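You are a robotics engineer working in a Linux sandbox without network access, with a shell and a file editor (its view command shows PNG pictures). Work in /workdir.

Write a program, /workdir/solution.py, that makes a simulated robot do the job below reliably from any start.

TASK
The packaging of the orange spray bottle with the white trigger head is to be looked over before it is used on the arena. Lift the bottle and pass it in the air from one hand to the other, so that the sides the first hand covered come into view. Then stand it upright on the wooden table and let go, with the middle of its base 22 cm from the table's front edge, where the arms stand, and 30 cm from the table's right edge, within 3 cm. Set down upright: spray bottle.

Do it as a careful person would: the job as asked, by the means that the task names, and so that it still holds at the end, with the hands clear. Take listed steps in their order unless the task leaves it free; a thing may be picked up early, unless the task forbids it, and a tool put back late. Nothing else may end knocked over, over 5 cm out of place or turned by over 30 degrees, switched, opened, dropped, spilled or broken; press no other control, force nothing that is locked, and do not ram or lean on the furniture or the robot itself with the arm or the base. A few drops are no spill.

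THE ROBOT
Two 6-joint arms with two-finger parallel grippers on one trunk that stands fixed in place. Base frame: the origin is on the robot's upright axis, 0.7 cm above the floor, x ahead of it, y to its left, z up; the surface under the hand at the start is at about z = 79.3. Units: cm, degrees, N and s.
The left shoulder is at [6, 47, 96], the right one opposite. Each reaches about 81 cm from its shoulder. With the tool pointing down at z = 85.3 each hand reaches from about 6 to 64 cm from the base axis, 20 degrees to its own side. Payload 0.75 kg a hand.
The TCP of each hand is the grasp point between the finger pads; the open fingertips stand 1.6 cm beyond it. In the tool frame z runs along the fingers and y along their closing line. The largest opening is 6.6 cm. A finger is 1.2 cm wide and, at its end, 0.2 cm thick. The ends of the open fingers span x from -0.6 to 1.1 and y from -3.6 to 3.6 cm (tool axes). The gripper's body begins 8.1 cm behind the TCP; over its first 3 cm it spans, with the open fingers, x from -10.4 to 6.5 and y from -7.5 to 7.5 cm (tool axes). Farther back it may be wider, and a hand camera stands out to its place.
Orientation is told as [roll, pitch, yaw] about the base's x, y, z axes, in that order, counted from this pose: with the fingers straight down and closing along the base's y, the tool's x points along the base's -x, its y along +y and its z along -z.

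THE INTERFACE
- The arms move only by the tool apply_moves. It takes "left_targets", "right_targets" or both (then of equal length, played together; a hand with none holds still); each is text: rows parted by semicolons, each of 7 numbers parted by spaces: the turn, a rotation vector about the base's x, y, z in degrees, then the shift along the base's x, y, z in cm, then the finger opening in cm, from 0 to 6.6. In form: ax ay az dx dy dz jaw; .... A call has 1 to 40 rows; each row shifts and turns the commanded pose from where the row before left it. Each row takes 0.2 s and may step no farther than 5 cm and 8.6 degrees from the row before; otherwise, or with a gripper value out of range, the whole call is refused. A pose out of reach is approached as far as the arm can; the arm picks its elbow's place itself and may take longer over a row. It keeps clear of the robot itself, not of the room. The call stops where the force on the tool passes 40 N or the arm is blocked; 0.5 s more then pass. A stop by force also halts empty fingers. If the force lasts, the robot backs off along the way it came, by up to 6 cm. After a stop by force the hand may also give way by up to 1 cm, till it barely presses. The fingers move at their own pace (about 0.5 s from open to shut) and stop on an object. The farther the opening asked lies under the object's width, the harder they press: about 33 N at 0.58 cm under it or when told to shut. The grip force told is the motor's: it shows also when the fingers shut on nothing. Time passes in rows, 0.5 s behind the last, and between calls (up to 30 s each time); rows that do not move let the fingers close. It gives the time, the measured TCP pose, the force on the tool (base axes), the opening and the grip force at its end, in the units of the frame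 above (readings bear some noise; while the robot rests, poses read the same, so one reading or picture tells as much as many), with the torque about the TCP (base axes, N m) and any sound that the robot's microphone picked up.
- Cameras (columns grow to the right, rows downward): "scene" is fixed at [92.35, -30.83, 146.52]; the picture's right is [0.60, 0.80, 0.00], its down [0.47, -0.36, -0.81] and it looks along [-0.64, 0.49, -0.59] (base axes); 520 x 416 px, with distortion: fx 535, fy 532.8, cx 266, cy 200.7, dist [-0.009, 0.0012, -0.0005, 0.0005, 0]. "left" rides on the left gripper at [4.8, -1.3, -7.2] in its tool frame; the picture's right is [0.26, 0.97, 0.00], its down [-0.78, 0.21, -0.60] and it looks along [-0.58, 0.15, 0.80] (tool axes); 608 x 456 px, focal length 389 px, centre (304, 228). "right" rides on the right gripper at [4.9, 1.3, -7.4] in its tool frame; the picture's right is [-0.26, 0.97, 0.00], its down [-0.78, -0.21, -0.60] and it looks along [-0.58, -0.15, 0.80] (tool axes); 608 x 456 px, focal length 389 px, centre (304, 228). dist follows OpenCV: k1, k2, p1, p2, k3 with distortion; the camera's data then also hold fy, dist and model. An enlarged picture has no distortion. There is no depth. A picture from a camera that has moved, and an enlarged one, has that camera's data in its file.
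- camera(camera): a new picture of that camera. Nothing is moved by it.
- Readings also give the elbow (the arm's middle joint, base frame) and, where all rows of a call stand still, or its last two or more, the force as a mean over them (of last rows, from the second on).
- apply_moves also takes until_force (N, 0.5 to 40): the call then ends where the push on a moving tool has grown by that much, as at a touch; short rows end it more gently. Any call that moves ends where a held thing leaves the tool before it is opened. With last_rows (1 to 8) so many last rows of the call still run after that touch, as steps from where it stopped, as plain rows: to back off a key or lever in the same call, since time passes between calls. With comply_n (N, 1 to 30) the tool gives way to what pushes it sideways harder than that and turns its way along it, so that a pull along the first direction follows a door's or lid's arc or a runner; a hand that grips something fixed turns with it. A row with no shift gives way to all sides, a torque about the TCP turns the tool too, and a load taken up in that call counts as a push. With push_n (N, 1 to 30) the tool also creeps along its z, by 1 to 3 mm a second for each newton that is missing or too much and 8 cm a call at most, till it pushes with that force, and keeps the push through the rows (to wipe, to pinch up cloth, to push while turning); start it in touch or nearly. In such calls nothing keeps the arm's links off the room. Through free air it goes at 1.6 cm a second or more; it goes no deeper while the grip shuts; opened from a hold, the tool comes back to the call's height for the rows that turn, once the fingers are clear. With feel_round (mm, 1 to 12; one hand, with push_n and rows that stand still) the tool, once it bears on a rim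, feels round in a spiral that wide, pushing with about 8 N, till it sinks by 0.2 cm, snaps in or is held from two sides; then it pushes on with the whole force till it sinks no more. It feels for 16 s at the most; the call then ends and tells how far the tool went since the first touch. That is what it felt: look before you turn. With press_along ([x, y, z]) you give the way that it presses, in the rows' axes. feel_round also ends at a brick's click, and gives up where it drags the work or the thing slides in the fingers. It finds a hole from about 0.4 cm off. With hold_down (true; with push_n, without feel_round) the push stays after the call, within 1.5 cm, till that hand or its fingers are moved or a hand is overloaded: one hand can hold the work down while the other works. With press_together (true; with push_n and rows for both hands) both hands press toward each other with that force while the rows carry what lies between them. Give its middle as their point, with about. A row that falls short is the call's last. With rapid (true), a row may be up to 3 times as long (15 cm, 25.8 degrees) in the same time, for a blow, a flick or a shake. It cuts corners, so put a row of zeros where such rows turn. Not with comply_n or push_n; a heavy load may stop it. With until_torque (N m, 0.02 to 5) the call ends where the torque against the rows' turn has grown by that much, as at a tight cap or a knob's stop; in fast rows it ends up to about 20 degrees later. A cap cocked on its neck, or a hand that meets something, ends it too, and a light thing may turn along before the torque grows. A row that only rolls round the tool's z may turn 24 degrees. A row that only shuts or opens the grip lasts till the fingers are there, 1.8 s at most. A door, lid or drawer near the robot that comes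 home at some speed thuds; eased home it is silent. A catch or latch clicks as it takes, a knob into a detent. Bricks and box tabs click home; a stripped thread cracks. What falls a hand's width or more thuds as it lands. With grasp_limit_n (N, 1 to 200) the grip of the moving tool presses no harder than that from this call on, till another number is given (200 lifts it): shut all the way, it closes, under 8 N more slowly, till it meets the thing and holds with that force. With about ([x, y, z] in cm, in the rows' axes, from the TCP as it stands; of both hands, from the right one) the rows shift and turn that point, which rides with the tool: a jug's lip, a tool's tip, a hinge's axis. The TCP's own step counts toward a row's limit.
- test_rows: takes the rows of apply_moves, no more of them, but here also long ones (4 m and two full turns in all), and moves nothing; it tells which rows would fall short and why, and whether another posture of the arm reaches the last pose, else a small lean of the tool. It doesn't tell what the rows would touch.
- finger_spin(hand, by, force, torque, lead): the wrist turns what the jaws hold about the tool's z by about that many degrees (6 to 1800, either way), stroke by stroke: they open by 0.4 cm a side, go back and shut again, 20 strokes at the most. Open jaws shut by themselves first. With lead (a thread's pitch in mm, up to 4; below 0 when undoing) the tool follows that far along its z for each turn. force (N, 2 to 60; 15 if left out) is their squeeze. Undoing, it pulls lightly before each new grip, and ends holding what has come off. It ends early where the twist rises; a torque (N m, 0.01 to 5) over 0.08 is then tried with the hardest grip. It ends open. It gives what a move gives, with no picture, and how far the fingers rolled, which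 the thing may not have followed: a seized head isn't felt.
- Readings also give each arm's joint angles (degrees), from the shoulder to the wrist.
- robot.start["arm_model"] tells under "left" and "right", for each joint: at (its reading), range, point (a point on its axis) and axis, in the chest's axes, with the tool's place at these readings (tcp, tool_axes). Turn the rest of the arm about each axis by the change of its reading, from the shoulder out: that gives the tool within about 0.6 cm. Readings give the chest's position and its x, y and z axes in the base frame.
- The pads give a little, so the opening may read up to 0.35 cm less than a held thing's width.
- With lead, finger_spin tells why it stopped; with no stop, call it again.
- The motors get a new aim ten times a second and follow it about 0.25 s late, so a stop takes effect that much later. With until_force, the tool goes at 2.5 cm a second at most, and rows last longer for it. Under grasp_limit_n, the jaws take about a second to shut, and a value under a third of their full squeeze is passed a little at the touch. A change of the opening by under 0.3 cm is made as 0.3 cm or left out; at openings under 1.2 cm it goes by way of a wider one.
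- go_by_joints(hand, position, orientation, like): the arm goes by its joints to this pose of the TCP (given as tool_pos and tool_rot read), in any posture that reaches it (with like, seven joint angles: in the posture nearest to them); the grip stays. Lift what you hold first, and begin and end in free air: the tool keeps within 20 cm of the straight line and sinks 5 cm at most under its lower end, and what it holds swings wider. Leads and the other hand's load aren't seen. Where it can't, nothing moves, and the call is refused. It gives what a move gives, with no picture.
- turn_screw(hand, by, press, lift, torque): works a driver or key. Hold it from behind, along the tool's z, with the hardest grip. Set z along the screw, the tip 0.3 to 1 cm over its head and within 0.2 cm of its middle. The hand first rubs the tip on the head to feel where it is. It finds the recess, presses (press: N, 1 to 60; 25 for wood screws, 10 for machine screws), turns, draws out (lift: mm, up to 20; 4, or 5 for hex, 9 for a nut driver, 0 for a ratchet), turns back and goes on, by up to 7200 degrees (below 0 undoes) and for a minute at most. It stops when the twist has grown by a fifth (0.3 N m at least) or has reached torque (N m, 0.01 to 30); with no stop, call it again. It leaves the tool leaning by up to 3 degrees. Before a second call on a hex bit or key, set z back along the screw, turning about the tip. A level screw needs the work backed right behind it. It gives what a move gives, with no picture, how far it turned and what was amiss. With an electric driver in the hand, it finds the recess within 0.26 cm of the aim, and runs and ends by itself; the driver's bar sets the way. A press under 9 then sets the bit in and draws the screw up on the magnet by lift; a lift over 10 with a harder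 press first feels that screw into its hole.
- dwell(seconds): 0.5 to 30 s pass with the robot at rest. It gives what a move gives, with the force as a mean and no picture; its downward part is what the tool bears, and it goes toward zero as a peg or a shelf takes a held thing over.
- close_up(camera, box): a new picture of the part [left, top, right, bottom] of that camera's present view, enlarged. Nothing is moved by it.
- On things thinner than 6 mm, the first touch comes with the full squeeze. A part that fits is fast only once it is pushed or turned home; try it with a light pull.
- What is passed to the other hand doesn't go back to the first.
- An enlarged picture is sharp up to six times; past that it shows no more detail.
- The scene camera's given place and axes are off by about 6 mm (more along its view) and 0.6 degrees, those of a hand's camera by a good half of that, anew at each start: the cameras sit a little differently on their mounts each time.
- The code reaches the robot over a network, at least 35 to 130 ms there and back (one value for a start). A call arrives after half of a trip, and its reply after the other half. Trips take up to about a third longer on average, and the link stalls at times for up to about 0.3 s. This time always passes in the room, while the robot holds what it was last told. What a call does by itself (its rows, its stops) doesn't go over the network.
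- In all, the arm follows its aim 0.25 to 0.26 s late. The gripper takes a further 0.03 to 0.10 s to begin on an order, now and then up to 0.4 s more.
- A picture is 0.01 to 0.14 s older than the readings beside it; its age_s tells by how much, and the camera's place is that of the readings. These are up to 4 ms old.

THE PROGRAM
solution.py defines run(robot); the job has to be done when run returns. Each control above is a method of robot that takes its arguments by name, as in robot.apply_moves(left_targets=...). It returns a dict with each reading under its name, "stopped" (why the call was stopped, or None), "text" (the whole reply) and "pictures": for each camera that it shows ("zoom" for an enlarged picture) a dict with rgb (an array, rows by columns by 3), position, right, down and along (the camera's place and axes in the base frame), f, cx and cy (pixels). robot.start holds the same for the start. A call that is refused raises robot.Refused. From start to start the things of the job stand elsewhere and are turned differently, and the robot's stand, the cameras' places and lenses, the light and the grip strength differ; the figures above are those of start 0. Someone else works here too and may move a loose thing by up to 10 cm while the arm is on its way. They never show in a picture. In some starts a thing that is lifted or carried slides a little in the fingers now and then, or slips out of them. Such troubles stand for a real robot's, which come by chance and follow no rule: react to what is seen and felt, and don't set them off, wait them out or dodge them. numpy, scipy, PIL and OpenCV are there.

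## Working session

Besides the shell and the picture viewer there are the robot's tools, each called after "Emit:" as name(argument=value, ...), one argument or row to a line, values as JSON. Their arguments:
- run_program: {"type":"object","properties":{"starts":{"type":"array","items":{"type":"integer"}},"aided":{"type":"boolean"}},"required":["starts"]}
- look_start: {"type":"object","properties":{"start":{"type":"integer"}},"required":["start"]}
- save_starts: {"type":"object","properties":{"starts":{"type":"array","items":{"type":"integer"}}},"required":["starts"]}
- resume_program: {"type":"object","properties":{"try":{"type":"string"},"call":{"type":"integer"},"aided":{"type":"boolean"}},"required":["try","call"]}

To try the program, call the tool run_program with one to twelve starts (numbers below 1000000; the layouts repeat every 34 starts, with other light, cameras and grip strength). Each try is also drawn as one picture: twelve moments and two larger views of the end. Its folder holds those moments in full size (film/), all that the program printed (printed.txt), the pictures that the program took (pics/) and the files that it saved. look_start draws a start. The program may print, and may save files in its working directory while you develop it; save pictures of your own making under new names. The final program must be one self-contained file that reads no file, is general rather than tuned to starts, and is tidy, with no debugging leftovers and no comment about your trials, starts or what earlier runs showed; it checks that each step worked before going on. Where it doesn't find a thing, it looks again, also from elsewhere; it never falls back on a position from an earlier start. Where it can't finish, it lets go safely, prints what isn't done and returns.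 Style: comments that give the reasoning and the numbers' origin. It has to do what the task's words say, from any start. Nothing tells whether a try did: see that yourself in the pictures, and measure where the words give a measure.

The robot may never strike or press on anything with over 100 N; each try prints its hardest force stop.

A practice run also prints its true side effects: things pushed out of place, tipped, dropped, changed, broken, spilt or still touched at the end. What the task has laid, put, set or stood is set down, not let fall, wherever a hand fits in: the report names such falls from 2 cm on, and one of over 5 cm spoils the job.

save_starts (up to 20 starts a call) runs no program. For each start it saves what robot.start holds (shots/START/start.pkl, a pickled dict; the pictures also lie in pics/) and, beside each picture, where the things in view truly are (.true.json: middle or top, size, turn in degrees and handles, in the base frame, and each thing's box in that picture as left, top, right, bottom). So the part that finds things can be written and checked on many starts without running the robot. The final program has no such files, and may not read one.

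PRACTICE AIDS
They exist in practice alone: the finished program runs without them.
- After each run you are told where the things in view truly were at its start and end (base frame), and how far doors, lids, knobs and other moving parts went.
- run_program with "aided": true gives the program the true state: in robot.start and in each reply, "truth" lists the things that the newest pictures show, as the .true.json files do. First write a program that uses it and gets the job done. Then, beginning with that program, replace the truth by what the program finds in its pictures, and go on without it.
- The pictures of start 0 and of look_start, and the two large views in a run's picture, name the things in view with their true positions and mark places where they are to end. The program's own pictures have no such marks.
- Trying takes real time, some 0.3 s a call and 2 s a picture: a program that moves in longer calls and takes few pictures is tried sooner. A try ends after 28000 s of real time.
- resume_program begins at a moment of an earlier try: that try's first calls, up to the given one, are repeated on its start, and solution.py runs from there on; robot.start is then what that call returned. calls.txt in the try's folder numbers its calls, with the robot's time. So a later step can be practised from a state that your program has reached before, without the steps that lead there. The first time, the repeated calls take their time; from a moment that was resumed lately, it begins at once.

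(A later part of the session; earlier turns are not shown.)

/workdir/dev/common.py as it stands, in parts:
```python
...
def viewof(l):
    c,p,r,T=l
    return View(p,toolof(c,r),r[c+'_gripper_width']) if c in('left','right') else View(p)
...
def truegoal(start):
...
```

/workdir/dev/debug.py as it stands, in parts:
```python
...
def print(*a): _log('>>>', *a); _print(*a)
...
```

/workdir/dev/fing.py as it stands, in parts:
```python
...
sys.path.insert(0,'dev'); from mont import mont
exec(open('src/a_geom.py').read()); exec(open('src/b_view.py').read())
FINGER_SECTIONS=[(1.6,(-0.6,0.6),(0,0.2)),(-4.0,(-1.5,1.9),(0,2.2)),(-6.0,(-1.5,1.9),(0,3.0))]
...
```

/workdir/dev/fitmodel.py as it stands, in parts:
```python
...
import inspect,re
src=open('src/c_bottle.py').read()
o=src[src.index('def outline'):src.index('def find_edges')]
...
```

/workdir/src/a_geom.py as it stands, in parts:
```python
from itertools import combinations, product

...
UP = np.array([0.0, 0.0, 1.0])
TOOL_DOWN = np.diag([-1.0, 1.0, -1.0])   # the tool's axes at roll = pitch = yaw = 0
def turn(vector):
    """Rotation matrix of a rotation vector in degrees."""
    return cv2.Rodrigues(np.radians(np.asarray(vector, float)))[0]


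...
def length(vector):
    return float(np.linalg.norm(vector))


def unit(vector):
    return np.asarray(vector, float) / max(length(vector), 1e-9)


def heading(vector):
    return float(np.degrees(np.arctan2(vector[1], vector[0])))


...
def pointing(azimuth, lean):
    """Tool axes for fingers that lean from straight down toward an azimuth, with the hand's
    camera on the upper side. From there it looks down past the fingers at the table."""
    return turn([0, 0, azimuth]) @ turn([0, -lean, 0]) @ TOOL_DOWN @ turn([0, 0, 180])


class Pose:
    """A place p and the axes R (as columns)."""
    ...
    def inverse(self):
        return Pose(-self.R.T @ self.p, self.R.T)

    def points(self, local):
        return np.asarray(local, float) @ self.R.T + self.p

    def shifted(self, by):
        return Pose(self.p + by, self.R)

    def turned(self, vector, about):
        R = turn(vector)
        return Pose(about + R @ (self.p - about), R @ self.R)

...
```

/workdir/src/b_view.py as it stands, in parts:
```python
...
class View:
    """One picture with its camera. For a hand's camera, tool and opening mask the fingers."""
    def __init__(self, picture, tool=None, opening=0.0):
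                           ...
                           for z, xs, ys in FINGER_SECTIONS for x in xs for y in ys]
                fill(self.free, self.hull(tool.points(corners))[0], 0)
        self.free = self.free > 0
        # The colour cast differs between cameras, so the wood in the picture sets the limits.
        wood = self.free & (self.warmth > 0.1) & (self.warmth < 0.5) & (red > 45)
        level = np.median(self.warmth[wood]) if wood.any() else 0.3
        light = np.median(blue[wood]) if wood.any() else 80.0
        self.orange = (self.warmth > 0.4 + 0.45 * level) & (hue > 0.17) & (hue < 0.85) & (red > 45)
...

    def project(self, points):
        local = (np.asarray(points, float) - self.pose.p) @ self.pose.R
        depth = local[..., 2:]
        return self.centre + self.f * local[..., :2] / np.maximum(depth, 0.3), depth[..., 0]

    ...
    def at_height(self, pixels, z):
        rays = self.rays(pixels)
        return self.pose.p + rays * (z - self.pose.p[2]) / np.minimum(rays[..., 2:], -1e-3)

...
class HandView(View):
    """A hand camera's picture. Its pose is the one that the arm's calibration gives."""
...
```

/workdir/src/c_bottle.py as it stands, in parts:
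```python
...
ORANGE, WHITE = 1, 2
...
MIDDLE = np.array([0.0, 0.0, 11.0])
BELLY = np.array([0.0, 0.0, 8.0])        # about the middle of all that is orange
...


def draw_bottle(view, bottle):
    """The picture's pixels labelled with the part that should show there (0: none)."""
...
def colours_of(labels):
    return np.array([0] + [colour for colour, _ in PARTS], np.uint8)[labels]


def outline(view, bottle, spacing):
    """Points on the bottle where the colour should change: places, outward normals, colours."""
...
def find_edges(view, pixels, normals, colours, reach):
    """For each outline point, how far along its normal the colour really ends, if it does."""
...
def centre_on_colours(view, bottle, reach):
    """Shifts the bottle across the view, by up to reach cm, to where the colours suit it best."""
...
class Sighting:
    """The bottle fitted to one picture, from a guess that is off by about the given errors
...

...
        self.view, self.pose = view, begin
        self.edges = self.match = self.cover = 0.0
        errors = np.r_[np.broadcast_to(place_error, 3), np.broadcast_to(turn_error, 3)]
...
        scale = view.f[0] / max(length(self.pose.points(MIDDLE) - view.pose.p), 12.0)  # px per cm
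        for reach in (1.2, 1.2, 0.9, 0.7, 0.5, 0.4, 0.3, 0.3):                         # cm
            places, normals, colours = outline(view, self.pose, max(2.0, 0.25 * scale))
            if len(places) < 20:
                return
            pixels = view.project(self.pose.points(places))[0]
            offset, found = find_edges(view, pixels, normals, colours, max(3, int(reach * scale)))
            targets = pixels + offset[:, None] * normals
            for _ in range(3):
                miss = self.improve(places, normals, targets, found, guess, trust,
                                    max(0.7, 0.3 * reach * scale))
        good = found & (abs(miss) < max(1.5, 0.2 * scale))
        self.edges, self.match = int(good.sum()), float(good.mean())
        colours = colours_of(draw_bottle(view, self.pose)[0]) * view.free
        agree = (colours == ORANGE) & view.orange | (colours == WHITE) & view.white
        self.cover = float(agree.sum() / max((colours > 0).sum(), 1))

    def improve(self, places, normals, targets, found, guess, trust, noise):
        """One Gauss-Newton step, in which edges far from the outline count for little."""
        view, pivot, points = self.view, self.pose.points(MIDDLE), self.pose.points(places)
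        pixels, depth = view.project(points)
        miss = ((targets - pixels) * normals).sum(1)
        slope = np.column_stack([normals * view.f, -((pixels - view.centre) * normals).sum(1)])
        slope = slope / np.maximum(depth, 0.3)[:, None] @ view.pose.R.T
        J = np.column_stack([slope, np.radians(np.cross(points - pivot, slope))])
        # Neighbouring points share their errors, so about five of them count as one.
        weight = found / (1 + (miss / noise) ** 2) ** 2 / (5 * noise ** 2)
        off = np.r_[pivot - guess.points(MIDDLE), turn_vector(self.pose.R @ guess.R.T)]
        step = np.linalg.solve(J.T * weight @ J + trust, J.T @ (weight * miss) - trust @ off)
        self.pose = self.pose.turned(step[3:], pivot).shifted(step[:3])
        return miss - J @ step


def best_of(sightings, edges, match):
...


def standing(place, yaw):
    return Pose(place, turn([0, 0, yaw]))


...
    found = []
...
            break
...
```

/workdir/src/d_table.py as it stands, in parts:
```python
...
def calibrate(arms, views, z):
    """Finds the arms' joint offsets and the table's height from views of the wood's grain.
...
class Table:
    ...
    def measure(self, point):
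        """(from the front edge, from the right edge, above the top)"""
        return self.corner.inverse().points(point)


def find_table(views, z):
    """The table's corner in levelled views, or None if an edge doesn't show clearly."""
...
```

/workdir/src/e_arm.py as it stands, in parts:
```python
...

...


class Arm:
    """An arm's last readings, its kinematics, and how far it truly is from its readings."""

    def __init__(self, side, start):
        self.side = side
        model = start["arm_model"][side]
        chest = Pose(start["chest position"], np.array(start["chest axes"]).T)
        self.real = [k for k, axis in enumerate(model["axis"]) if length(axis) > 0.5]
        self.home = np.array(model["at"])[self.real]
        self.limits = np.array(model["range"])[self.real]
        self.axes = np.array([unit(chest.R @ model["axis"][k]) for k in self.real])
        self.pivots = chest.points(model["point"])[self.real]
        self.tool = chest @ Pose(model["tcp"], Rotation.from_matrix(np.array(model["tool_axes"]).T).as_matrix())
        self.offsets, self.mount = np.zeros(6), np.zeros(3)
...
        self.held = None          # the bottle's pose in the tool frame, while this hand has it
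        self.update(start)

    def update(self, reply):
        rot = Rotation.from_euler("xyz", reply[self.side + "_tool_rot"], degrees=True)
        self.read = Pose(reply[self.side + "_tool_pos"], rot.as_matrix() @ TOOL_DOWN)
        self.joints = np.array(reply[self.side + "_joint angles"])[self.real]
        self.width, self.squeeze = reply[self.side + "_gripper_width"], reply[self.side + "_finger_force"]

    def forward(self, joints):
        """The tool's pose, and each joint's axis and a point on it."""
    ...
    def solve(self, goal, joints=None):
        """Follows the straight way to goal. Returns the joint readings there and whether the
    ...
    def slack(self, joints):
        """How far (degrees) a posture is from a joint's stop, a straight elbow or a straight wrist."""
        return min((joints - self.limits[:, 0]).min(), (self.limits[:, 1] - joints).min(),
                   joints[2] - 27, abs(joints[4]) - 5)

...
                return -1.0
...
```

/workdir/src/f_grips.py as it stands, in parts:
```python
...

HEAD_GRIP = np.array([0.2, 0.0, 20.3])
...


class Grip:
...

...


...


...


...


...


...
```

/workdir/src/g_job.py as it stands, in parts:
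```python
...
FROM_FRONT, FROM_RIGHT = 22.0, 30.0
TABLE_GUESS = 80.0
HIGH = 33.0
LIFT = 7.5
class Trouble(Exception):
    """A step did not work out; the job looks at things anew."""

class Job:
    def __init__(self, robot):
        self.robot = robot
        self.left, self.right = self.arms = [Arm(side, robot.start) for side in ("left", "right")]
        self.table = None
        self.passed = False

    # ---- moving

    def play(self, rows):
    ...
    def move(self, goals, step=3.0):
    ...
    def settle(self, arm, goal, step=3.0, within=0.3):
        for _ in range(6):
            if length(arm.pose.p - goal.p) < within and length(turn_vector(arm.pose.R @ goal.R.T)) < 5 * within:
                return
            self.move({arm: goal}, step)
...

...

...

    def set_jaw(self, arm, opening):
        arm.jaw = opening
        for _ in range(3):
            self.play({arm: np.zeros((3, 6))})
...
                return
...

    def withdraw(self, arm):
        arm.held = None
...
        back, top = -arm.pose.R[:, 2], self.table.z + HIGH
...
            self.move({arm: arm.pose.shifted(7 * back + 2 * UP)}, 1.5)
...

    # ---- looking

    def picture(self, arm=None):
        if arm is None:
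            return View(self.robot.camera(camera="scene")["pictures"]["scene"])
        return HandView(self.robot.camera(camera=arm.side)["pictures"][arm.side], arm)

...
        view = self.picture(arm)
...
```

```bash
cd /workdir && python3 - <<'E'
s=open('src/b_view.py').read()
s=s.replace("        self.white = (self.warmth < level - 0.1) & (blue > min(1.25 * light, 200))\n",
"        # Where the head fills the picture, the exposure leaves it no brighter than the wood.\n"
"        self.white = (self.warmth < level - 0.08) & (blue > 0.8 * light)\n")
open('src/b_view.py','w').write(s)
s=open('src/c_bottle.py').read()
s=s.replace('''    (cm along x, y, z and degrees about them). The guess settles what the picture can't tell."""

    def __init__(self, view, guess, place_error, turn_error, begin=None):
        self.view, self.pose = view, begin or guess''','''    (cm along the axes and degrees about them). The guess settles what the picture can't tell."""

    def __init__(self, view, guess, place_error, turn_error, begin, axes=np.eye(3)):
        self.view, self.pose = view, begin''')
s=s.replace('''np.broadcast_to(turn_error, 3)]
''','''np.broadcast_to(turn_error, 3)]
        root = np.kron(np.eye(2), axes) / errors
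        trust = root @ root.T
''').replace("found, guess, errors,\n","found, guess, trust,\n").replace("found, guess, errors, noise","found, guess, trust, noise")
s=s.replace('''np.linalg.solve(J.T * weight @ J + np.diag(errors ** -2.0),
                               J.T @ (weight * miss) - off / errors ** 2)''','''np.linalg.solve(J.T * weight @ J + trust, J.T @ (weight * miss) - trust @ off)''')
s+='''def best_of(sightings, edges, match):
    """The best of the sightings that are good enough, or None."""
    sound = [seen for seen in sightings if seen.edges >= edges and seen.match >= match and seen.cover >= 0.5]
    return max(sound, key=lambda seen: seen.match * seen.cover * seen.edges ** 0.3, default=None)


def standing(place, yaw):
    return Pose(place, turn([0, 0, yaw]))


def search(view, z):
    """Tries the bottle on the largest orange spots: standing, then lying on either flat side."""
    _, _, stats, centres = cv2.connectedComponentsWithStats(view.orange.astype(np.uint8))
    areas = stats[1:, cv2.CC_STAT_AREA]
    spots = [centres[k + 1] for k in np.argsort(-areas)[:4] if areas[k] > 150]
    found = []
    for rolls, height, turn_error in (((0,), BELLY[2], (2, 2, 30)), ((90, -90), HALF_THICK, (6, 6, 30))):
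        for spot, roll, yaw in product(spots, rolls, range(0, 360, 30)):
            R = turn([0, 0, yaw]) @ turn([roll, 0, 0])
            guess = Pose(view.at_height(spot, z + height) - R @ BELLY, R)
            found.append(Sighting(view, guess, (8, 8, 1), turn_error, centre_on_colours(view, guess, 5)))
        if any(seen.edges > 120 and seen.match > 0.75 for seen in found):
            break
    return best_of(found, 80, 0.55)


'''
s=s.replace("BELLY = np.array([0.0, 0.0, 8.0])        # about the middle of all that is orange\n","BELLY = np.array([0.0, 0.0, 8.0])        # about the middle of all that is orange\nHALF_THICK = 2.5\n")
open('src/c_bottle.py','w').write(s)
s=open('src/a_geom.py').read().replace("import combinations","import combinations, product")
open('src/a_geom.py','w').write(s)
s=open('src/e_arm.py').read().replace("joints[2] - 20,","joints[2] - 27,").replace("self.jaw = OPEN\n","self.jaw = self.gape = OPEN     # the opening asked for now, and the one to let go with\n")
open('src/e_arm.py','w').write(s)

s=open('src/f_job.py').read()
a=s.index("def standing("); b=s.index("class Job")
s=s[:a]+s[b:]
a=s.index("    def set_jaw(")
s=s[:a]+'''    def travel(self, arm, place, azimuth):
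        goal = Pose([*place, self.table.z + HIGH + 2], pointing(azimuth, 65))
        begin, joints = arm.pose.p, arm.joints + arm.offsets
        change = arm.solve(goal, arm.home)[0] - arm.joints
        count = int(abs(change).max() / 50) + 1
        for share in np.arange(1, count + 1) / count:
            self.move({arm: Pose(begin + share * (goal.p - begin), arm.forward(joints + share * change)[0].R)})

    def park(self, arm):
        side = 1 if arm is self.left else -1
        self.travel(arm, (38, 36 * side), -90 * side)

    def set_jaw(self, arm, opening):
        arm.jaw = opening
        for _ in range(3):
            self.play({arm: np.zeros((3, 6))})
            if abs(arm.width - opening) < 0.5 or (opening == 0 and arm.squeeze > 10):
                return
        raise Trouble("the %s fingers don't move" % arm.side)

    def withdraw(self, arm):
        arm.held = None
        if arm.jaw != arm.gape:
            self.set_jaw(arm, arm.gape)
        back, top = -arm.pose.R[:, 2], self.table.z + HIGH
        if arm.pose.p[2] < top - 2:
            self.move({arm: arm.pose.shifted(7 * back + 2 * UP)}, 1.5)
            self.move({arm: Pose([*(arm.pose.p + 5 * back)[:2], max(top + 2, arm.pose.p[2] + 3)], arm.pose.R)})
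        arm.jaw = arm.gape = OPEN

    # ---- looking

    def picture(self, arm=None):
        if arm is None:
            return View(self.robot.camera(camera="scene")["pictures"]["scene"])
        return HandView(self.robot.camera(camera=arm.side)["pictures"][arm.side], arm)

    def look(self, arm, guess):
        view = self.picture(arm)
        begins = (guess, centre_on_colours(view, guess, 5))
        seen = best_of([Sighting(view, guess, 2.5, (4, 4, 10), begin) for begin in begins], 50, 0.42)
        if seen is None:
            raise Trouble("the bottle isn't where it was")
        return seen.pose

    def look_in_hand(self, arm):
        view, tool = self.picture(arm), arm.pose
        guess = tool @ arm.held
        begins = [guess.turned(swing * tool.R[:, 1], tool.p).shifted(-slide * UP)
                  for slide in (0, 0.8, 1.6) for swing in (0, -8, 8)]
        seen = best_of([Sighting(view, guess, (1, 0.3, 1), (0.7, 5, 0.7), begin, tool.R) for begin in begins], 20, 0.4)
        if seen is not None:
            arm.held = tool.inverse() @ seen.pose
        return tool @ arm.held

    def survey(self, shift):
        z = TABLE_GUESS + HIGH
        self.move({arm: Pose([*arm.pose.p[:2], z], arm.pose.R) for arm in self.arms})
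        views = []
        for left, right in (((32, 42, 35), (34, -20, 35)), ((44, 38, 35), (33, -32, 35)), ((34, 28, 35), (36, -44, 35)),
                            ((44, 18, 45), (47, -43, 35)), ((44, 28, 60), (46, -31, 35)), ((38, 24, 65), (42, -26, 55))):
            self.move({self.left: Pose([*left[:2], z], pointing(-90, left[2])).shifted(shift),
                       self.right: Pose([*right[:2], z - 2], pointing(90, right[2])).shifted(shift)})
            views += [self.picture(arm) for arm in self.arms]
        for place in ((44, -34, 24), (40, -23, 24)):
            self.move({self.right: Pose(np.add(place, TABLE_GUESS * UP), pointing(90, 85))})
            views.append(self.picture(self.right))
        z = calibrate(self.arms, views, TABLE_GUESS)
        self.table = z and find_table([view for view in views if view.arm is self.right][:6], z)
        if self.table is None:
            raise Trouble("the table's edges don't show")

    def find(self):
        lookouts = [None, (self.left, (40, 14), -80), (self.left, (46, 50), -90), (self.right, (42, -14), 80),
                    (self.right, (48, -45), 90)]
        for lookout in lookouts:
            if lookout:
                self.travel(*lookout)
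            for camera in (lookout[0], None) if lookout else (None, *self.arms):
                seen = search(self.picture(camera), self.table.z)
                if seen is None:
                    continue
                if seen.pose.tilt() > 30:
                    return seen.pose.shifted((self.table.z + HALF_THICK - seen.pose.p[2]) * UP)
                return standing([*seen.pose.points(MIDDLE)[:2], self.table.z], heading(seen.pose.R[:, 0]))
        raise Trouble("the bottle is nowhere in sight")

    # ---- the steps

    def close_in(self, arm, bottle, grip):
        first = grip.poses(bottle)[0]
        if self.left.held is None and first.p[2] < self.table.z + HIGH:
            self.move({arm: Pose([*first.p[:2], self.table.z + HIGH + 2], first.R)})
        arm.jaw = arm.gape = grip.gape
        for station in grip.stations:
            within = 0.3 + 0.06 * length(station)
            for _ in range(3):
                self.settle(arm, bottle @ grip.pose.shifted(station), 1.5 + 0.1 * length(station), within)
                before, bottle = bottle, self.look(arm, bottle)
                if length(bottle.points(grip.pose.p) - before.points(grip.pose.p)) < 2.5 * within:
                    break
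        self.settle(arm, bottle @ grip.pose)
        self.set_jaw(arm, 0.0)
        if not 2.0 < arm.width < 2.9:
            raise Trouble("the %s hand has no proper hold" % arm.side)
        arm.held = arm.pose.inverse() @ bottle.turned(grip.twist * UP, bottle.p)
        return self.look_in_hand(arm)

    def lift(self, arm):
        self.settle(arm, arm.pose.shifted(LIFT * UP), 1.0, 1.5)
        self.look_in_hand(arm)

    def take(self, arm, bottle, grips):
        grip = easiest(grips, lambda grip: arm.ease(grip.poses(bottle) + [bottle.shifted(LIFT * UP) @ grip.pose]))
        if grip is not None:
            self.close_in(arm, bottle, grip)
            self.lift(arm)
        return grip is not None

    def carry(self, arm, bottle):
        self.settle(arm, bottle @ arm.held.inverse(), 1.6, 0.6)
        return self.look_in_hand(arm)

    def meeting_places(self):
        return [standing(self.table.spot(from_front, self.table.measure([40, y, 0])[1]), yaw)
                for from_front in (17, 14) for y in (8, 4, 0) for yaw in (88, 80)]

    def hand_over(self):
        left, right, grip = *self.arms, neck_grip(0)
        places = [place.shifted(LIFT * UP) for place in self.meeting_places()]
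        place = easiest(places, lambda place: min(left.ease([place @ left.held.inverse()]), right.ease(grip.poses(place))))
        if place is None:
            raise Trouble("the hands can't meet")
        self.close_in(right, self.carry(left, place), grip)
        left.held = None
        self.set_jaw(left, OPEN)
        self.passed = True
        self.withdraw(left)
        self.look_in_hand(right)

    def set_down(self, arm, place):
        hold = arm.held.inverse()
        side = 1 if arm is self.right else -1
        offset = heading(hold.R[:, 2] + 0.1 * hold.R[:, 0])
        spots = [standing(place, side * azimuth - offset) for azimuth in (85, 75, 65, 55, 40, 20)]
        spot = max(spots, key=lambda spot: arm.ease([spot @ hold]))
        for height in (5.0, 2.5):
            aim = spot.shifted(height * UP)
            for _ in range(3):
                bottle = self.carry(arm, aim)
                if length(bottle.p - aim.p) < 1.0 and bottle.tilt() < 3:
                    break
        return self.touch_down(arm)

    def touch_down(self, arm):
        heights = [arm.pose.p[2]]
        for _ in range(20):
            self.play({arm: np.outer([0.25, 0.25, 0], [0, 0, 0, 0, 0, -1])})
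            heights.append(arm.pose.p[2])
            low = self.table.measure((arm.pose @ arm.held).p)[2] < 1.2
            if len(heights) > 3 and heights[-4] - heights[-1] < 0.3 and low or len(heights) > 8 and heights[-9] - heights[-1] < 0.5:
                break
        bottle = self.look_in_hand(arm)
        self.play({arm: np.outer([0.6, 0.6], [0, 0, 0, 0, 0, 1])})
        self.withdraw(arm)
        return bottle

    def stand_up(self, bottle):
        def above(arm):
            return Pose([*(0.5 * (arm.pose.p + bottle.points(NECK_GRIP)))[:2], self.table.z + HIGH - 5], TOOL_DOWN)

        def ease(option):
            swing, arm, grip = option
            return arm.ease([above(arm)] + grip.poses(bottle) + [pose @ grip.pose for pose in rising(bottle, swing)], 25)

        arms = [self.right] if self.passed else self.arms
        grips = [lying_grip(bottle, sign) for sign in (1, -1)]
        option = easiest(list(product((0, 30, -30, 60, -60, 90, -90, 120, -120, 150, -150), arms, grips)), ease)
        if option is None:
            raise Trouble("the bottle lies out of reach")
        swing, arm, grip = option
        self.move({arm: above(arm)})
        for pose in rising(self.close_in(arm, bottle, grip), swing):
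            self.move({arm: pose @ arm.held.inverse()}, 1.5)
        self.settle(arm, pose @ arm.held.inverse(), 1.5, 0.6)
        self.look_in_hand(arm)
        return arm

    def attempt(self):
        left, right = self.arms
        bottle = self.find()
        if bottle.tilt() > 30:
            arm = self.stand_up(bottle)
            if not self.passed:
                self.touch_down(arm)
                return False
            self.lift(arm)
        elif not self.passed and self.take(left, bottle, head_grips()):
            self.hand_over()
        elif not self.take(right, bottle, [neck_grip(skew) for skew in (0, -15, 15, -30, 30, -50, 50, -75, 75, -100, 100)]):
            raise Trouble("the bottle stands out of reach")
        if not self.passed:
            self.set_down(right, self.meeting_places()[0].p)
            return False
        bottle = self.look(right, self.set_down(right, self.table.spot(FROM_FRONT, FROM_RIGHT)))
        miss = length(self.table.measure(bottle.p)[:2] - (FROM_FRONT, FROM_RIGHT))
        if miss > 1.8 or bottle.tilt() > 8:
            raise Trouble("the bottle stands %.1f cm off its place" % miss)
        return True

    def clear(self):
        for arm in (self.right, self.left):
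            if arm.held is None:
                self.withdraw(arm)
                self.park(arm)
        for arm in (self.right, self.left):
            if arm.held is not None:
                self.set_down(arm, self.table.spot(FROM_FRONT, FROM_RIGHT) if self.passed else self.meeting_places()[0].p)
                self.park(arm)

    def run(self):
        done = False
        for count in range(10):
            try:
                if self.table is None:
                    self.survey(np.array([(0, 0, 0), (5, -6, 3), (-4, 5, 3)][count % 3]))
                else:
                    self.clear()
                if done:
                    return print("done")
                done = self.attempt()
            except Trouble as trouble:
                print(trouble)


def run(robot):
    Job(robot).run()
'''
s=s.replace("HEAD_GRIP = np.array([0.2, 0.0, 20.3])\nNECK_GRIP = np.array([0.3, 0.0, 15.2])\n","").replace("OPEN = 6.6\n","")
open('src/g_job.py','w').write(s)
import os; os.remove('src/f_job.py')
open('src/f_grips.py','w').write('''# ---------------------------------------------------------------- the grips

HEAD_GRIP = np.array([0.2, 0.0, 20.3])
NECK_GRIP = np.array([0.0, 0.0, 15.1])


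class Grip:
    def __init__(self, pose, stations, gape=OPEN, twist=0.0):
        self.pose, self.stations, self.gape, self.twist = pose, [*stations, np.zeros(3)], gape, twist

    def poses(self, bottle):
        return [bottle @ self.pose.shifted(station) for station in self.stations]


def head_grips():
    for azimuth, lean, skew in ((180, 65, 0), (180, 78, 0), (180, 50, 0), (180, 78, 10), (180, 78, 18), (180, 65, -15),
                                (180, 25, 0), (180, 0, 0), (0, 0, 0)):
        way_in = turn([0, 0, azimuth]) @ [-np.tan(np.radians(0.7 * (lean - 30))), 0, 1]
        yield Grip(Pose(HEAD_GRIP, pointing(azimuth + skew, lean)), (14 * way_in, 5.5 * way_in), twist=skew)


def neck_grip(skew):
    R = turn([0, 0, skew])
    return Grip(Pose(NECK_GRIP + 0.2 * R[:, 0], pointing(skew, 85)), (R @ (-13, 0, 5), R @ (-6, 0, 1.5)),
                OPEN if abs(skew) < 45 else NARROW)


def lying_grip(bottle, sign):
    down = unit(-bottle.R[2] * (1, 1, 0))
    R = np.column_stack([sign * UP, np.cross(down, sign * UP), down])
    return Grip(Pose(NECK_GRIP - 0.3 * down, R), (R @ (10, 0, -16), R @ (2, 0, -6)), NARROW)


def rising(bottle, swing):
    hinge, tilt = unit(np.cross(bottle.R[:, 2], UP)), bottle.tilt()
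    heel = bottle.p + 2.2 * np.cross(bottle.R[:, 2], hinge)
    steps = [(10, 0)] + [(20, angle) for angle in np.linspace(0, swing, abs(swing) // 20 + 1)]
    steps += [(rise, swing) for rise in np.linspace(20, tilt, 6)[1:]]
    return [bottle.turned(rise * hinge, heel).turned(angle * UP, heel) for rise, angle in steps]


def easiest(options, ease):
    best = max(options, key=ease)
    return best if ease(best) > 3 else None


''')
s=open('src/e_arm.py').read()
s=s.replace("class Arm:","OPEN, NARROW = 6.6, 5.0\n\n\nclass Arm:")
s=s.rstrip()+'''

    def ease(self, poses, enough=40.0):
        """The least slack on the way through these poses, up to enough; -1 if one is out of reach."""
        joints = None
        for pose in poses:
            joints, reached = self.solve(pose, joints)
            if not reached:
                return -1.0
            enough = min(enough, self.slack(joints))
        return enough


'''
open('src/e_arm.py','w').write(s)
E
cat > dev/sum.py <<'E'
# one line per run: goal error, end error, troubles, stops, weakest accepted looks
exec(open('dev/common.py').read()); import re
for d in sorted(sum((glob.glob('runs/%s_start*'%a) for a in sys.argv[1:]),[]),key=lambda d:(d[:8],int(d.split('start')[1]))):
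    st=int(d.split('start')[1]); t=open(d+'/log.txt').read(); g,yaw=truegoal(st)
    m=re.findall(r'GOAL (\[.*\])',t); e=re.findall(r'of (\d+) edges (\[.*\])',t); tr=re.findall(r'TRUE mid \[(.*?)\]',t)
    L=pickle.load(open(d+'/log.pkl','rb'))['looks'] or []
    weak=lambda n:'%d/%.2f/%.2f'%tuple(np.min([l[4:7] for l in L if l[7] and l[3][0]==n] or [[0,0,0]],0))
    print(d[5:],'est',m and np.round(np.array(eval(m[-1]))[:2]-g,1),'end',tr and np.round(np.array(tr[-1].split(),float)[:2]-g,1),e and (e[-1][0],eval(e[-1][1])[::2]),'look',weak(50),'hand',weak(20),'BAD',t.count('BAD'),'stops',t.count('stopped'))
E
dev/build.sh
```

```text
(no output)
```

Emit:
run_program(
  starts=[15,0,10,13,22],
  aided=true,
)

```text
start 15: the program ran to its end; ended at 256 s after 213 calls; force stops 0; side effects: none; picture: runs/013_start15/film.png
truly, at the start (base frame, cm): small spray bottle middle [36.9, 13.5, 90.8], turned -84.0 degrees; table front strip top [36.6, 38.3, 79.6], turned -84.0 degrees; small spray bottle trigger middle [36.6, 16.5, 97.6], turned to -0.0 degrees (shut 0.0, open 20.0); blue armour brick middle [58.3, 27.9, 83.7], turned 16.0 degrees; white flipper toy robot rear wheels middle [58.7, 28.0, 80.7], turned to -0.0 degrees (shut 0.0, open 360.0); trophy cup middle [60.9, -4.5, 84.8], turned -94.0 degrees; white flipper toy robot middle [62.2, 29.0, 81.5], turned 16.0 degrees; grey scoop of the white robot middle [63.9, 29.4, 82.0], turned to -0.0 degrees (shut 0.0, open 70.0); red score dial middle [63.9, -17.0, 81.3], turned to 0.0 degrees (shut 0.0, open 200.0); blue score dial middle [64.8, -26.1, 81.3], turned to 0.0 degrees (shut 0.0, open 200.0)
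truly, at the end (base frame, cm): small spray bottle middle [49.2, -4.9, 90.8], turned -105.0 degrees; blue armour brick middle [58.3, 27.9, 83.7], turned 16.0 degrees; small spray bottle trigger middle [50.0, -1.9, 97.6], turned to -0.0 degrees (shut 0.0, open 20.0); white flipper toy robot rear wheels middle [58.7, 28.0, 80.7], turned to -0.0 degrees (shut 0.0, open 360.0); white flipper toy robot middle [62.2, 29.0, 81.5], turned 16.0 degrees; grey scoop of the white robot middle [63.9, 29.4, 82.0], turned to -0.0 degrees (shut 0.0, open 70.0); white flipper toy robot front wheels middle [62.9, 29.1, 80.7], turned to -0.0 degrees (shut 0.0, open 360.0); blue score dial middle [64.8, -26.1, 81.3], turned to 0.0 degrees (shut 0.0, open 200.0)
truly, parts that move: small spray bottle trigger turns from 0 (shut) to 20 (open) degrees: -0 at the start, -0 to -0 on the way, -0 at the end; white flipper toy robot rear wheels turns from 0 (shut) to 360 (open) degrees: -0 at the start, -0 to -0 on the way, -0 at the end; grey scoop of the white robot turns from 0 (shut) to 70 (open) degrees: -0 at the start, -0 to -0 on the way, -0 at the end; red score dial turns from 0 (shut) to 200 (open) degrees: 0 at the start, 0 to 0 on the way, 0 at the end; blue score dial turns from 0 (shut) to 200 (open) degrees: 0 at the start, 0 to 0 on the way, 0 at the end; white flipper toy robot front wheels turns from 0 (shut) to 360 (open) degrees: -0 at the start, -0 to -0 on the way, -0 at the end; green flipper toy robot rear wheels turns from 0 (shut) to 360 (open) degrees: -0 at the start, -0 to -0 on the way, -0 at the end; bell plunger slides from 0 (shut) to 6 (open) mm: -0 at the start, -0 to -0 on the way, -0 at the end
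the bottle isn't where it was
the bottle isn't where it was
the bottle isn't where it was
done

start 0: the program ran to its end; ended at 94 s after 73 calls; force stops 0; side effects: none; picture: runs/013_start0/film.png
truly, at the start (base frame, cm): small spray bottle middle [48.5, 9.0, 90.5], turned -86.0 degrees; table front strip top [38.7, 35.3, 79.3], turned -86.0 degrees; blue armour brick middle [60.4, 61.5, 83.5], turned 29.0 degrees; trophy cup middle [61.5, -8.3, 84.5], turned -96.0 degrees; small spray bottle trigger middle [48.3, 12.1, 97.3], turned to -0.0 degrees (shut 0.0, open 20.0); green flipper toy robot rear wheels middle [60.8, 61.6, 80.4], turned to -0.0 degrees (shut 0.0, open 360.0); red score dial middle [64.1, -20.9, 81.0], turned to 0.0 degrees (shut 0.0, open 200.0); grey flywheel middle [63.8, 80.0, 83.7], turned to 0.0 degrees (shut 0.0, open 360.0); green flipper toy robot middle [64.0, 63.4, 81.2], turned 29.0 degrees; blue score dial middle [64.6, -30.0, 81.0], turned to 0.0 degrees (shut 0.0, open 200.0); grey scoop of the green robot middle [65.5, 64.2, 81.7], turned to -0.0 degrees (shut 0.0, open 70.0)
truly, at the end (base frame, cm): small spray bottle middle [49.8, -8.3, 90.5], turned -116.0 degrees; table front strip top [38.7, 35.3, 79.3], turned -86.0 degrees; small spray bottle trigger middle [51.1, -5.5, 97.3], turned to -0.0 degrees (shut 0.0, open 20.0); blue armour brick middle [60.0, 24.1, 83.5], turned 14.0 degrees; white flipper toy robot rear wheels middle [60.4, 24.2, 80.4], turned to -0.0 degrees (shut 0.0, open 360.0); white flipper toy robot middle [64.0, 25.1, 81.2], turned 14.0 degrees; blue score dial middle [64.6, -30.0, 81.0], turned to 0.0 degrees (shut 0.0, open 200.0)
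truly, parts that move: small spray bottle trigger turns from 0 (shut) to 20 (open) degrees: -0 at the start, -0 to -0 on the way, -0 at the end; green flipper toy robot rear wheels turns from 0 (shut) to 360 (open) degrees: -0 at the start, -0 to -0 on the way, -0 at the end; red score dial turns from 0 (shut) to 200 (open) degrees: 0 at the start, 0 to 0 on the way, 0 at the end; grey flywheel turns from 0 (shut) to 360 (open) degrees: 0 at the start, 0 to 0 on the way, 0 at the end; blue score dial turns from 0 (shut) to 200 (open) degrees: 0 at the start, 0 to 0 on the way, 0 at the end; grey scoop of the green robot turns from 0 (shut) to 70 (open) degrees: -0 at the start, -0 to -0 on the way, -0 at the end; white flipper toy robot rear wheels turns from 0 (shut) to 360 (open) degrees: -0 at the start, -0 to -0 on the way, -0 at the end; grey scoop of the white robot turns from 0 (shut) to 70 (open) degrees: -0 at the start, -0 to -0 on the way, -0 at the end
done

start 10: the program ran to its end; ended at 536 s after 457 calls; force stops 0; side effects: spray is still touched; picture: runs/013_start10/film.png
truly, at the start (base frame, cm): small spray bottle middle [42.1, 24.3, 90.3], turned -91.0 degrees; table front strip top [35.5, 31.2, 79.1], turned -91.0 degrees; small spray bottle trigger middle [42.2, 27.3, 97.1], turned to -0.0 degrees (shut 0.0, open 20.0); blue armour brick middle [55.9, 18.4, 83.2], turned 9.0 degrees; trophy cup middle [55.0, -14.0, 84.3], turned -101.0 degrees; white flipper toy robot rear wheels middle [56.3, 18.5, 80.2], turned to -0.0 degrees (shut 0.0, open 360.0); white flipper toy robot middle [60.0, 19.1, 81.0], turned 9.0 degrees; grey scoop of the white robot middle [61.6, 19.4, 81.5], turned to -0.0 degrees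 (shut 0.0, open 70.0); white flipper toy robot front wheels middle [60.7, 19.2, 80.2], turned to -0.0 degrees (shut 0.0, open 360.0); red score dial middle [56.6, -26.8, 80.8], turned to 0.0 degrees (shut 0.0, open 200.0)
truly, at the end (base frame, cm): small spray bottle middle [36.7, 5.5, 98.1], turned -92.0 degrees; table front strip top [35.5, 31.2, 79.1], turned -91.0 degrees; small spray bottle trigger middle [36.8, 8.7, 104.9], turned to -0.0 degrees (shut 0.0, open 20.0); blue armour brick middle [55.9, 18.4, 83.2], turned 9.0 degrees; trophy cup middle [55.0, -14.0, 84.3], turned -101.0 degrees; white flipper toy robot rear wheels middle [56.3, 18.5, 80.2], turned to -0.0 degrees (shut 0.0, open 360.0); white flipper toy robot middle [60.0, 19.1, 81.0], turned 9.0 degrees; grey scoop of the white robot middle [61.6, 19.4, 81.5], turned to -0.0 degrees (shut 0.0, open 70.0); white flipper toy robot front wheels middle [60.7, 19.2, 80.2], turned to -0.0 degrees (shut 0.0, open 360.0); red score dial middle [56.6, -26.8, 80.8], turned to 0.0 degrees (shut 0.0, open 200.0)
truly, parts that move: small spray bottle trigger turns from 0 (shut) to 20 (open) degrees: -0 at the start, -0 to -0 on the way, -0 at the end; white flipper toy robot rear wheels turns from 0 (shut) to 360 (open) degrees: -0 at the start, -0 to -0 on the way, -0 at the end; grey scoop of the white robot turns from 0 (shut) to 70 (open) degrees: -0 at the start, -0 to -0 on the way, -0 at the end; white flipper toy robot front wheels turns from 0 (shut) to 360 (open) degrees: -0 at the start, -0 to -0 on the way, -0 at the end; red score dial turns from 0 (shut) to 200 (open) degrees: 0 at the start, 0 to 0 on the way, 0 at the end; green flipper toy robot rear wheels turns from 0 (shut) to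 360 (open) degrees: -0 at the start, -0 to -0 on the way, -0 at the end; blue score dial turns from 0 (shut) to 200 (open) degrees: 0 at the start, 0 to 0 on the way, 0 at the end
the bottle isn't where it was
the bottle isn't where it was
the bottle isn't where it was
the bottle isn't where it was
the bottle isn't where it was
the bottle isn't where it was
the bottle isn't where it was
the bottle isn't where it was
the bottle isn't where it was
the bottle isn't where it was

start 13: the program ran to its end; ended at 596 s after 476 calls; force stops 0; side effects: spray is still touched; picture: runs/013_start13/film.png
truly, at the start (base frame, cm): small spray bottle middle [54.7, 4.4, 91.4], turned -84.0 degrees; table front strip top [42.5, 21.3, 80.2], turned -84.0 degrees; yellow armour brick middle [61.1, 68.2, 84.3], turned -14.0 degrees; small spray bottle trigger middle [54.4, 7.5, 98.2], turned to -0.0 degrees (shut 0.0, open 20.0); grey flywheel middle [65.4, 67.2, 84.6], turned to 0.0 degrees (shut 0.0, open 360.0); red spinner toy robot middle [64.5, 67.4, 82.3], turned -14.0 degrees; thin black rod middle [63.6, 80.3, 80.4], turned -84.0 degrees; green flipper toy robot middle [66.4, 50.6, 82.1], turned 31.0 degrees; grey scoop of the green robot middle [67.8, 51.5, 82.6], turned to -0.0 degrees (shut 0.0, open 70.0); trophy cup middle [67.3, -21.2, 85.4], turned -94.0 degrees
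truly, at the end (base frame, cm): small spray bottle middle [44.7, 1.3, 99.1], turned -93.0 degrees; table front strip top [42.5, 21.3, 80.2], turned -84.0 degrees; small spray bottle trigger middle [44.9, 4.4, 105.8], turned to -0.0 degrees (shut 0.0, open 20.0); blue armour brick middle [64.3, 11.2, 84.3], turned 16.0 degrees; white flipper toy robot middle [68.2, 12.3, 82.1], turned 16.0 degrees; grey scoop of the white robot middle [69.8, 12.8, 82.6], turned to -0.0 degrees (shut 0.0, open 70.0); trophy cup middle [67.3, -21.2, 85.4], turned -94.0 degrees
truly, parts that move: small spray bottle trigger turns from 0 (shut) to 20 (open) degrees: -0 at the start, -0 to -0 on the way, -0 at the end; grey flywheel turns from 0 (shut) to 360 (open) degrees: 0 at the start, 0 to 0 on the way, 0 at the end; grey scoop of the green robot turns from 0 (shut) to 70 (open) degrees: -0 at the start, -0 to -0 on the way, -0 at the end; blue score dial turns from 0 (shut) to 200 (open) degrees: 0 at the start, 0 to 0 on the way, 0 at the end; red score dial turns from 0 (shut) to 200 (open) degrees: 0 at the start, 0 to 0 on the way, 0 at the end; grey scoop of the white robot turns from 0 (shut) to 70 (open) degrees: -0 at the start, -0 to -0 on the way, -0 at the end; white flipper toy robot rear wheels turns from 0 (shut) to 360 (open) degrees: -0 at the start, -0 to -0 on the way, -0 at the end; white flipper toy robot front wheels turns from 0 (shut) to 360 (open) degrees: -0 at the start, -0 to -0 on the way, -0 at the end
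the bottle isn't where it was
the bottle isn't where it was
the bottle isn't where it was
the bottle isn't where it was
the bottle isn't where it was
the bottle isn't where it was
the bottle isn't where it was
the bottle isn't where it was
the bottle isn't where it was
the bottle isn't where it was

start 22: the program ran to its end; ended at 97 s after 75 calls; force stops 0; side effects: none; picture: runs/013_start22/film.png
truly, at the start (base frame, cm): small spray bottle middle [41.3, 9.9, 91.0], turned -85.0 degrees; table front strip top [39.8, 17.1, 79.8], turned -85.0 degrees; small spray bottle trigger middle [41.0, 13.0, 97.8], turned to -0.0 degrees (shut 0.0, open 20.0); trophy cup middle [63.6, -26.0, 85.0], turned -95.0 degrees; blue armour brick middle [61.3, 6.4, 83.9], turned 15.0 degrees; red score dial middle [66.5, -38.5, 81.5], turned to 0.0 degrees (shut 0.0, open 200.0); white flipper toy robot rear wheels middle [61.7, 6.5, 80.9], turned to -0.0 degrees (shut 0.0, open 360.0); white flipper toy robot middle [65.3, 7.4, 81.7], turned 15.0 degrees
truly, at the end (base frame, cm): small spray bottle middle [51.9, -25.8, 91.0], turned -116.0 degrees; table front strip top [39.8, 17.1, 79.8], turned -85.0 degrees; small spray bottle trigger middle [53.2, -23.1, 97.8], turned to -0.0 degrees (shut 0.0, open 20.0); blue armour brick middle [60.8, 43.7, 83.9], turned 30.0 degrees; trophy cup middle [63.6, -26.0, 85.0], turned -95.0 degrees; green flipper toy robot rear wheels middle [61.1, 43.9, 80.9], turned to -0.0 degrees (shut 0.0, open 360.0); green flipper toy robot middle [64.3, 45.8, 81.7], turned 30.0 degrees; red score dial middle [66.5, -38.5, 81.5], turned to 0.0 degrees (shut 0.0, open 200.0); grey scoop of the green robot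 middle [65.8, 46.6, 82.2], turned to -0.0 degrees (shut 0.0, open 70.0)
truly, parts that move: small spray bottle trigger turns from 0 (shut) to 20 (open) degrees: -0 at the start, -0 to -0 on the way, -0 at the end; red score dial turns from 0 (shut) to 200 (open) degrees: 0 at the start, 0 to 0 on the way, 0 at the end; white flipper toy robot rear wheels turns from 0 (shut) to 360 (open) degrees: -0 at the start, -0 to -0 on the way, -0 at the end; green flipper toy robot rear wheels turns from 0 (shut) to 360 (open) degrees: -0 at the start, -0 to -0 on the way, -0 at the end; grey scoop of the green robot turns from 0 (shut) to 70 (open) degrees: -0 at the start, -0 to -0 on the way, -0 at the end; green flipper toy robot front wheels turns from 0 (shut) to 360 (open) degrees: -0 at the start, -0 to -0 on the way, -0 at the end; red spinner toy robot rear wheels turns from 0 (shut) to 360 (open) degrees: 0 at the start, 0 to 0 on the way, 0 at the end; grey flywheel turns from 0 (shut) to 360 (open) degrees: 0 at the start, 0 to 0 on the way, 0 at the end
done
```

```bash
cd /workdir && python3 dev/sum.py 013; for s in 15 10 13; do grep -m3 BAD runs/013_start$s/log.txt | cut -c1-190; done; cat > dev/v1.py <<'E'
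exec(open('dev/common.py').read())
def load(d,call):
    L=pickle.load(open(d+'/log.pkl','rb'))
    c,cam,raw,last,T,om=[p for p in L['pics'] if p[0]==call][0]
    l=[l for l in L['looks'] if l[0]==call][0]
    if cam=='scene': return View(raw),Pose(l[1],l[2])
    a=Arm(cam,L['start']); a.update(last); a.offsets,a.mount=om
    return HandView(raw,a),Pose(l[1],l[2])
def show(v,p):
    im=v.rgb[...,::-1].astype('u1').copy()
    scale=v.f[0]/max(length(p.points(MIDDLE)-v.pose.p),12)
    P,N,C=outline(v,p,max(2,.25*scale)); px=v.project(p.points(P))[0]
    off,f=find_edges(v,px,N,C,max(3,int(.3*scale)))
    for u,k in zip(px,f): cv2.circle(im,tuple(u.astype(int)),2,(0,255,0) if k else (0,0,255),-1)
    m=np.dstack([v.white*255,v.free*60,v.orange*255]).astype('u1')
    return np.vstack([im,m])
if __name__=='__main__':
    ims=[show(*load('runs/'+a.split(':')[0],int(a.split(':')[1]))) for a in sys.argv[1:]]
    cv2.imwrite('/tmp/a.png',np.hstack([cv2.resize(i,(426,640),interpolation=cv2.INTER_AREA) for i in ims]))
E
python3 dev/v1.py $(for s in 15 10 13; do echo 013_start$s:$(grep -m1 BAD runs/013_start$s/log.txt | awk '{print $2}'); done)
```

```text
013_start0 est [-0.6  0. ] end [-0.1  0.1] ('1750', [0.28, 0.33]) look 130/0.76/0.92 hand 44/0.68/0.88 BAD 3 stops 0
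013_start10 est [-1.6 -0.1] end [-6.3 18.6] ('1919', [0.31, 0.35]) look 128/0.71/0.73 hand 40/0.82/0.93 BAD 10 stops 0
013_start13 est [-0.1  0.4] end [-10.7  23.1] ('1654', [0.26, 0.32]) look 153/0.78/0.92 hand 42/0.75/0.90 BAD 11 stops 0
013_start15 est [-0.1 -0. ] end [0. 0.] ('1141', [0.09, 0.13]) look 106/0.69/0.51 hand 26/0.72/0.87 BAD 9 stops 0
013_start22 est [-0.3  0.3] end [-0.1  0.6] ('1754', [0.3, 0.33]) look 125/0.80/0.86 hand 34/0.41/0.89 BAD 1 stops 0
  look 46 right BAD 109 0.67 0.49 mid [43.6  0.1 98.7] foot 87.5 yaw 88 tilt [0.1 0. ] tcp [ 0.2  0.1 14.9] | TRUE mid [44.1  0.3 98.4] foot 87.1 yaw 87 tilt 0
  look 92 right BAD 94 0.65 0.46 mid [43.7 -0.1 97.8] foot 86.6 yaw 88 tilt [-2.  -0.3] tcp [ 0.2 -0.1 15.1] | TRUE mid [44.1  0.1 97.5] foot 86.1 yaw 88 tilt 2
  look 130 left BAD 35 0.76 0.29 mid [43.8  7.1 98.3] foot 87.1 yaw 96 tilt [ 0.5 -0.3] tcp [ 0.2  0.  20.4] | TRUE mid [44.6  7.1 98. ] foot 86.7 yaw 96 tilt 1
  look 45 right BAD 84 0.59 0.42 mid [36.7  3.9 97.8] foot 86.6 yaw 91 tilt [-0.8 -1.2] tcp [ 0.1 -0.2 15. ] | TRUE mid [36.7  4.6 97.8] foot 86.4 yaw 90 tilt 1
  look 90 right BAD 90 0.62 0.40 mid [36.9  4.3 98.1] foot 86.9 yaw 88 tilt [ 1.7 -1.2] tcp [ 0.2 -0.  15. ] | TRUE mid [36.9  5.  98.1] foot 86.7 yaw 88 tilt 2
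  look 136 right BAD 82 0.55 0.41 mid [36.8  4.  98. ] foot 86.8 yaw 89 tilt [-0.  -0.8] tcp [ 0.1 -0.  15. ] | TRUE mid [36.8  4.8 98. ] foot 86.7 yaw 88 tilt 1
  look 43 left BAD 0 0.00 0.20 mid [44.9  0.4 99.3] foot 88.1 yaw 80 tilt [-0.2 -0.4] tcp [ 0.3  0.2 20.4] | TRUE mid [45.2  0.  99.1] foot 87.5 yaw 78 tilt 4
  look 51 right BAD 82 0.55 0.38 mid [45.3  0.1 99.4] foot 88.2 yaw 79 tilt [-3.6 -1.2] tcp [ 0.1 -0.  14.9] | TRUE mid [45.1  0.  99.1] foot 87.5 yaw 78 tilt 4
  look 97 right BAD 84 0.56 0.38 mid [45.1  0.3 99.5] foot 88.3 yaw 89 tilt [-2.  -0.6] tcp [ 0.2 -0.  15. ] | TRUE mid [45.   0.4 99.2] foot 87.7 yaw 88 tilt 3
```

View /tmp/a.png

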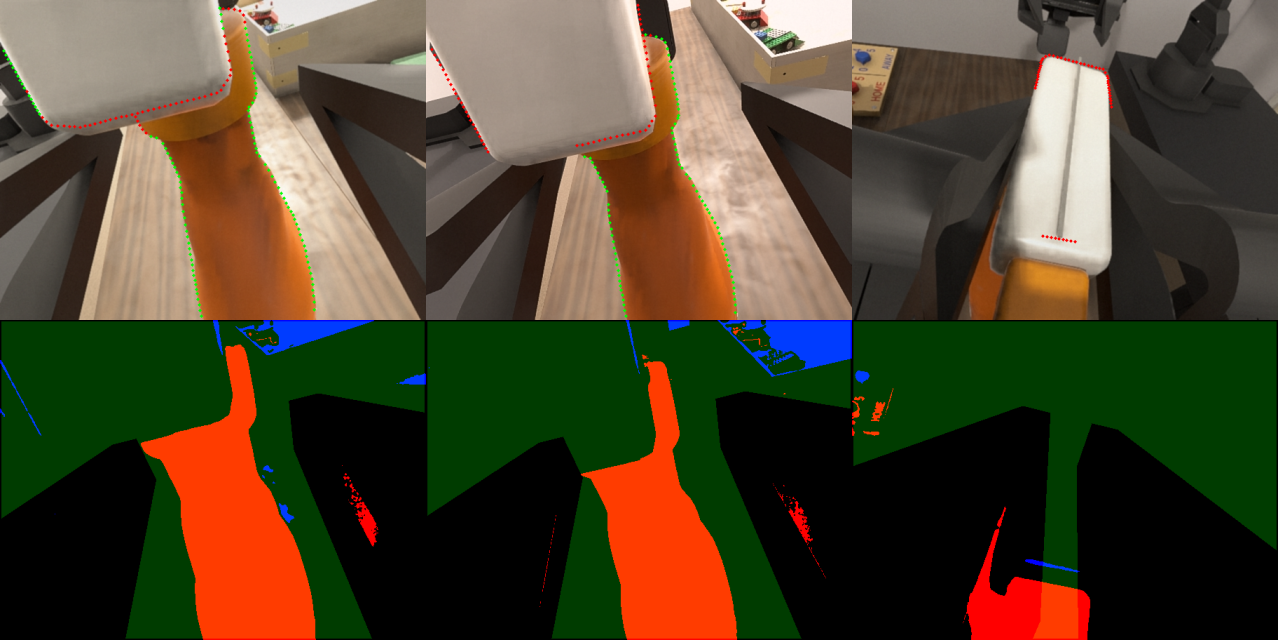

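```bash
cd /workdir && cat > dev/v2.py <<'E'
__name__='x'; exec(open('dev/v1.py').read())
def st(v,p):
    c=colours_of(draw_bottle(v,p)[0])*v.free
    w=cv2.erode((c==WHITE).astype('u1'),np.ones((5,5)))>0
    wood=v.free&(v.warmth>.1)&(v.warmth<.5)&(v.rgb[...,0]>45)
    return (np.median(v.warmth[w]) if w.sum()>50 else np.nan, np.median(v.rgb[...,2][w]) if w.sum()>50 else np.nan,np.median(v.warmth[wood]))
for d in sorted(glob.glob('runs/013*'))+['runs/010_start3'][:0]:
    L=pickle.load(open(d+'/log.pkl','rb')); cams={p[0]:p[1] for p in L['pics']}; o={}
    for l in L['looks'][:15]: o.setdefault(cams[l[0]],[]).append(st(*load(d,l[0])))
    for k,x in o.items(): x=np.array(x); print(d[9:],k,'head',np.nanmin(x[:,:2],0),np.nanmax(x[:,:2],0),'wood %.2f %.2f'%(x[:,2].min(),x[:,2].max()))
for d in sorted(glob.glob('runs/007*')):
    o={}
    for l in pickle.load(open(d+'/log.pkl','rb')):
        if l[0] in('left','right'):
            v=viewof(l); wood=v.free&(v.warmth>.1)&(v.warmth<.5)&(v.rgb[...,0]>45)
            f=v.rgb[~v.free&(v.warmth<.2)].mean(0)
            o.setdefault(l[0],[]).append((np.median(v.warmth[wood]),1-f[2]/f[0]))
    print(d[9:],{k:np.median(x,0) for k,x in o.items()})
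E
python3 dev/v2.py 2>&1 | grep -v Warn
```

```text
start0 scene head [  0.08 151.  ] [  0.08 151.  ] wood 0.24 0.24
start0 left head [  0.12 169.  ] [  0.12 182.  ] wood 0.26 0.32
start0 right head [  0.1 145. ] [  0.11 171.  ] wood 0.17 0.21
start10 scene head [  0.03 222.  ] [  0.06 230.  ] wood 0.24 0.24
start10 left head [ -0.04 211.  ] [  0.07 254.  ] wood 0.27 0.30
start10 right head [  0.16 128.  ] [  0.16 138.  ] wood 0.17 0.25
start13 scene head [  0.01 245.  ] [  0.01 245.5 ] wood 0.29 0.29
start13 left head [  0.01 171.  ] [  0.12 243.  ] wood 0.12 0.32
start13 right head [  0.13 112.  ] [  0.14 125.  ] wood 0.14 0.24
start15 scene head [  0.06 201.  ] [  0.12 226.  ] wood 0.32 0.32
start15 left head [  0.04 158.  ] [  0.1 234. ] wood 0.25 0.31
start15 right head [  0.13 136.  ] [  0.14 143.  ] wood 0.16 0.23
start22 scene head [  0.01 234.  ] [  0.01 234.  ] wood 0.16 0.16
start22 left head [ -0.01 248.  ] [  0. 255.] wood 0.21 0.22
start22 right head [ -0.02 148.  ] [ -0.01 177.  ] wood 0.12 0.16
start0 {'right': array([0.28, 0.12], dtype=float32), 'left': array([0.31, 0.15], dtype=float32)}
start1 {'right': array([0.16, 0.01], dtype=float32), 'left': array([0.2 , 0.04], dtype=float32)}
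start10 {'right': array([0.33, 0.17], dtype=float32), 'left': array([0.28, 0.1 ], dtype=float32)}
start12 {'right': array([0.27, 0.08], dtype=float32), 'left': array([0.18, 0.04], dtype=float32)}
start13 {'right': array([0.31, 0.14], dtype=float32), 'left': array([0.31, 0.16], dtype=float32)}
start15 {'right': array([0.31, 0.15], dtype=float32), 'left': array([0.29, 0.12], dtype=float32)}
start22 {'right': array([0.19, 0.02], dtype=float32), 'left': array([0.2 , 0.03], dtype=float32)}
start3 {'right': array([ 0.16, -0.01], dtype=float32), 'left': array([0.26, 0.07], dtype=float32)}
start32 {'right': array([0.24, 0.05], dtype=float32), 'left': array([0.25, 0.1 ], dtype=float32)}
start4 {'right': array([0.19, 0.03], dtype=float32), 'left': array([0.2 , 0.05], dtype=float32)}
start6 {'right': array([0.18, 0.02], dtype=float32), 'left': array([0.19, 0.05], dtype=float32)}
start8 {'right': array([0.26, 0.08], dtype=float32), 'left': array([0.26, 0.09], dtype=float32)}
```

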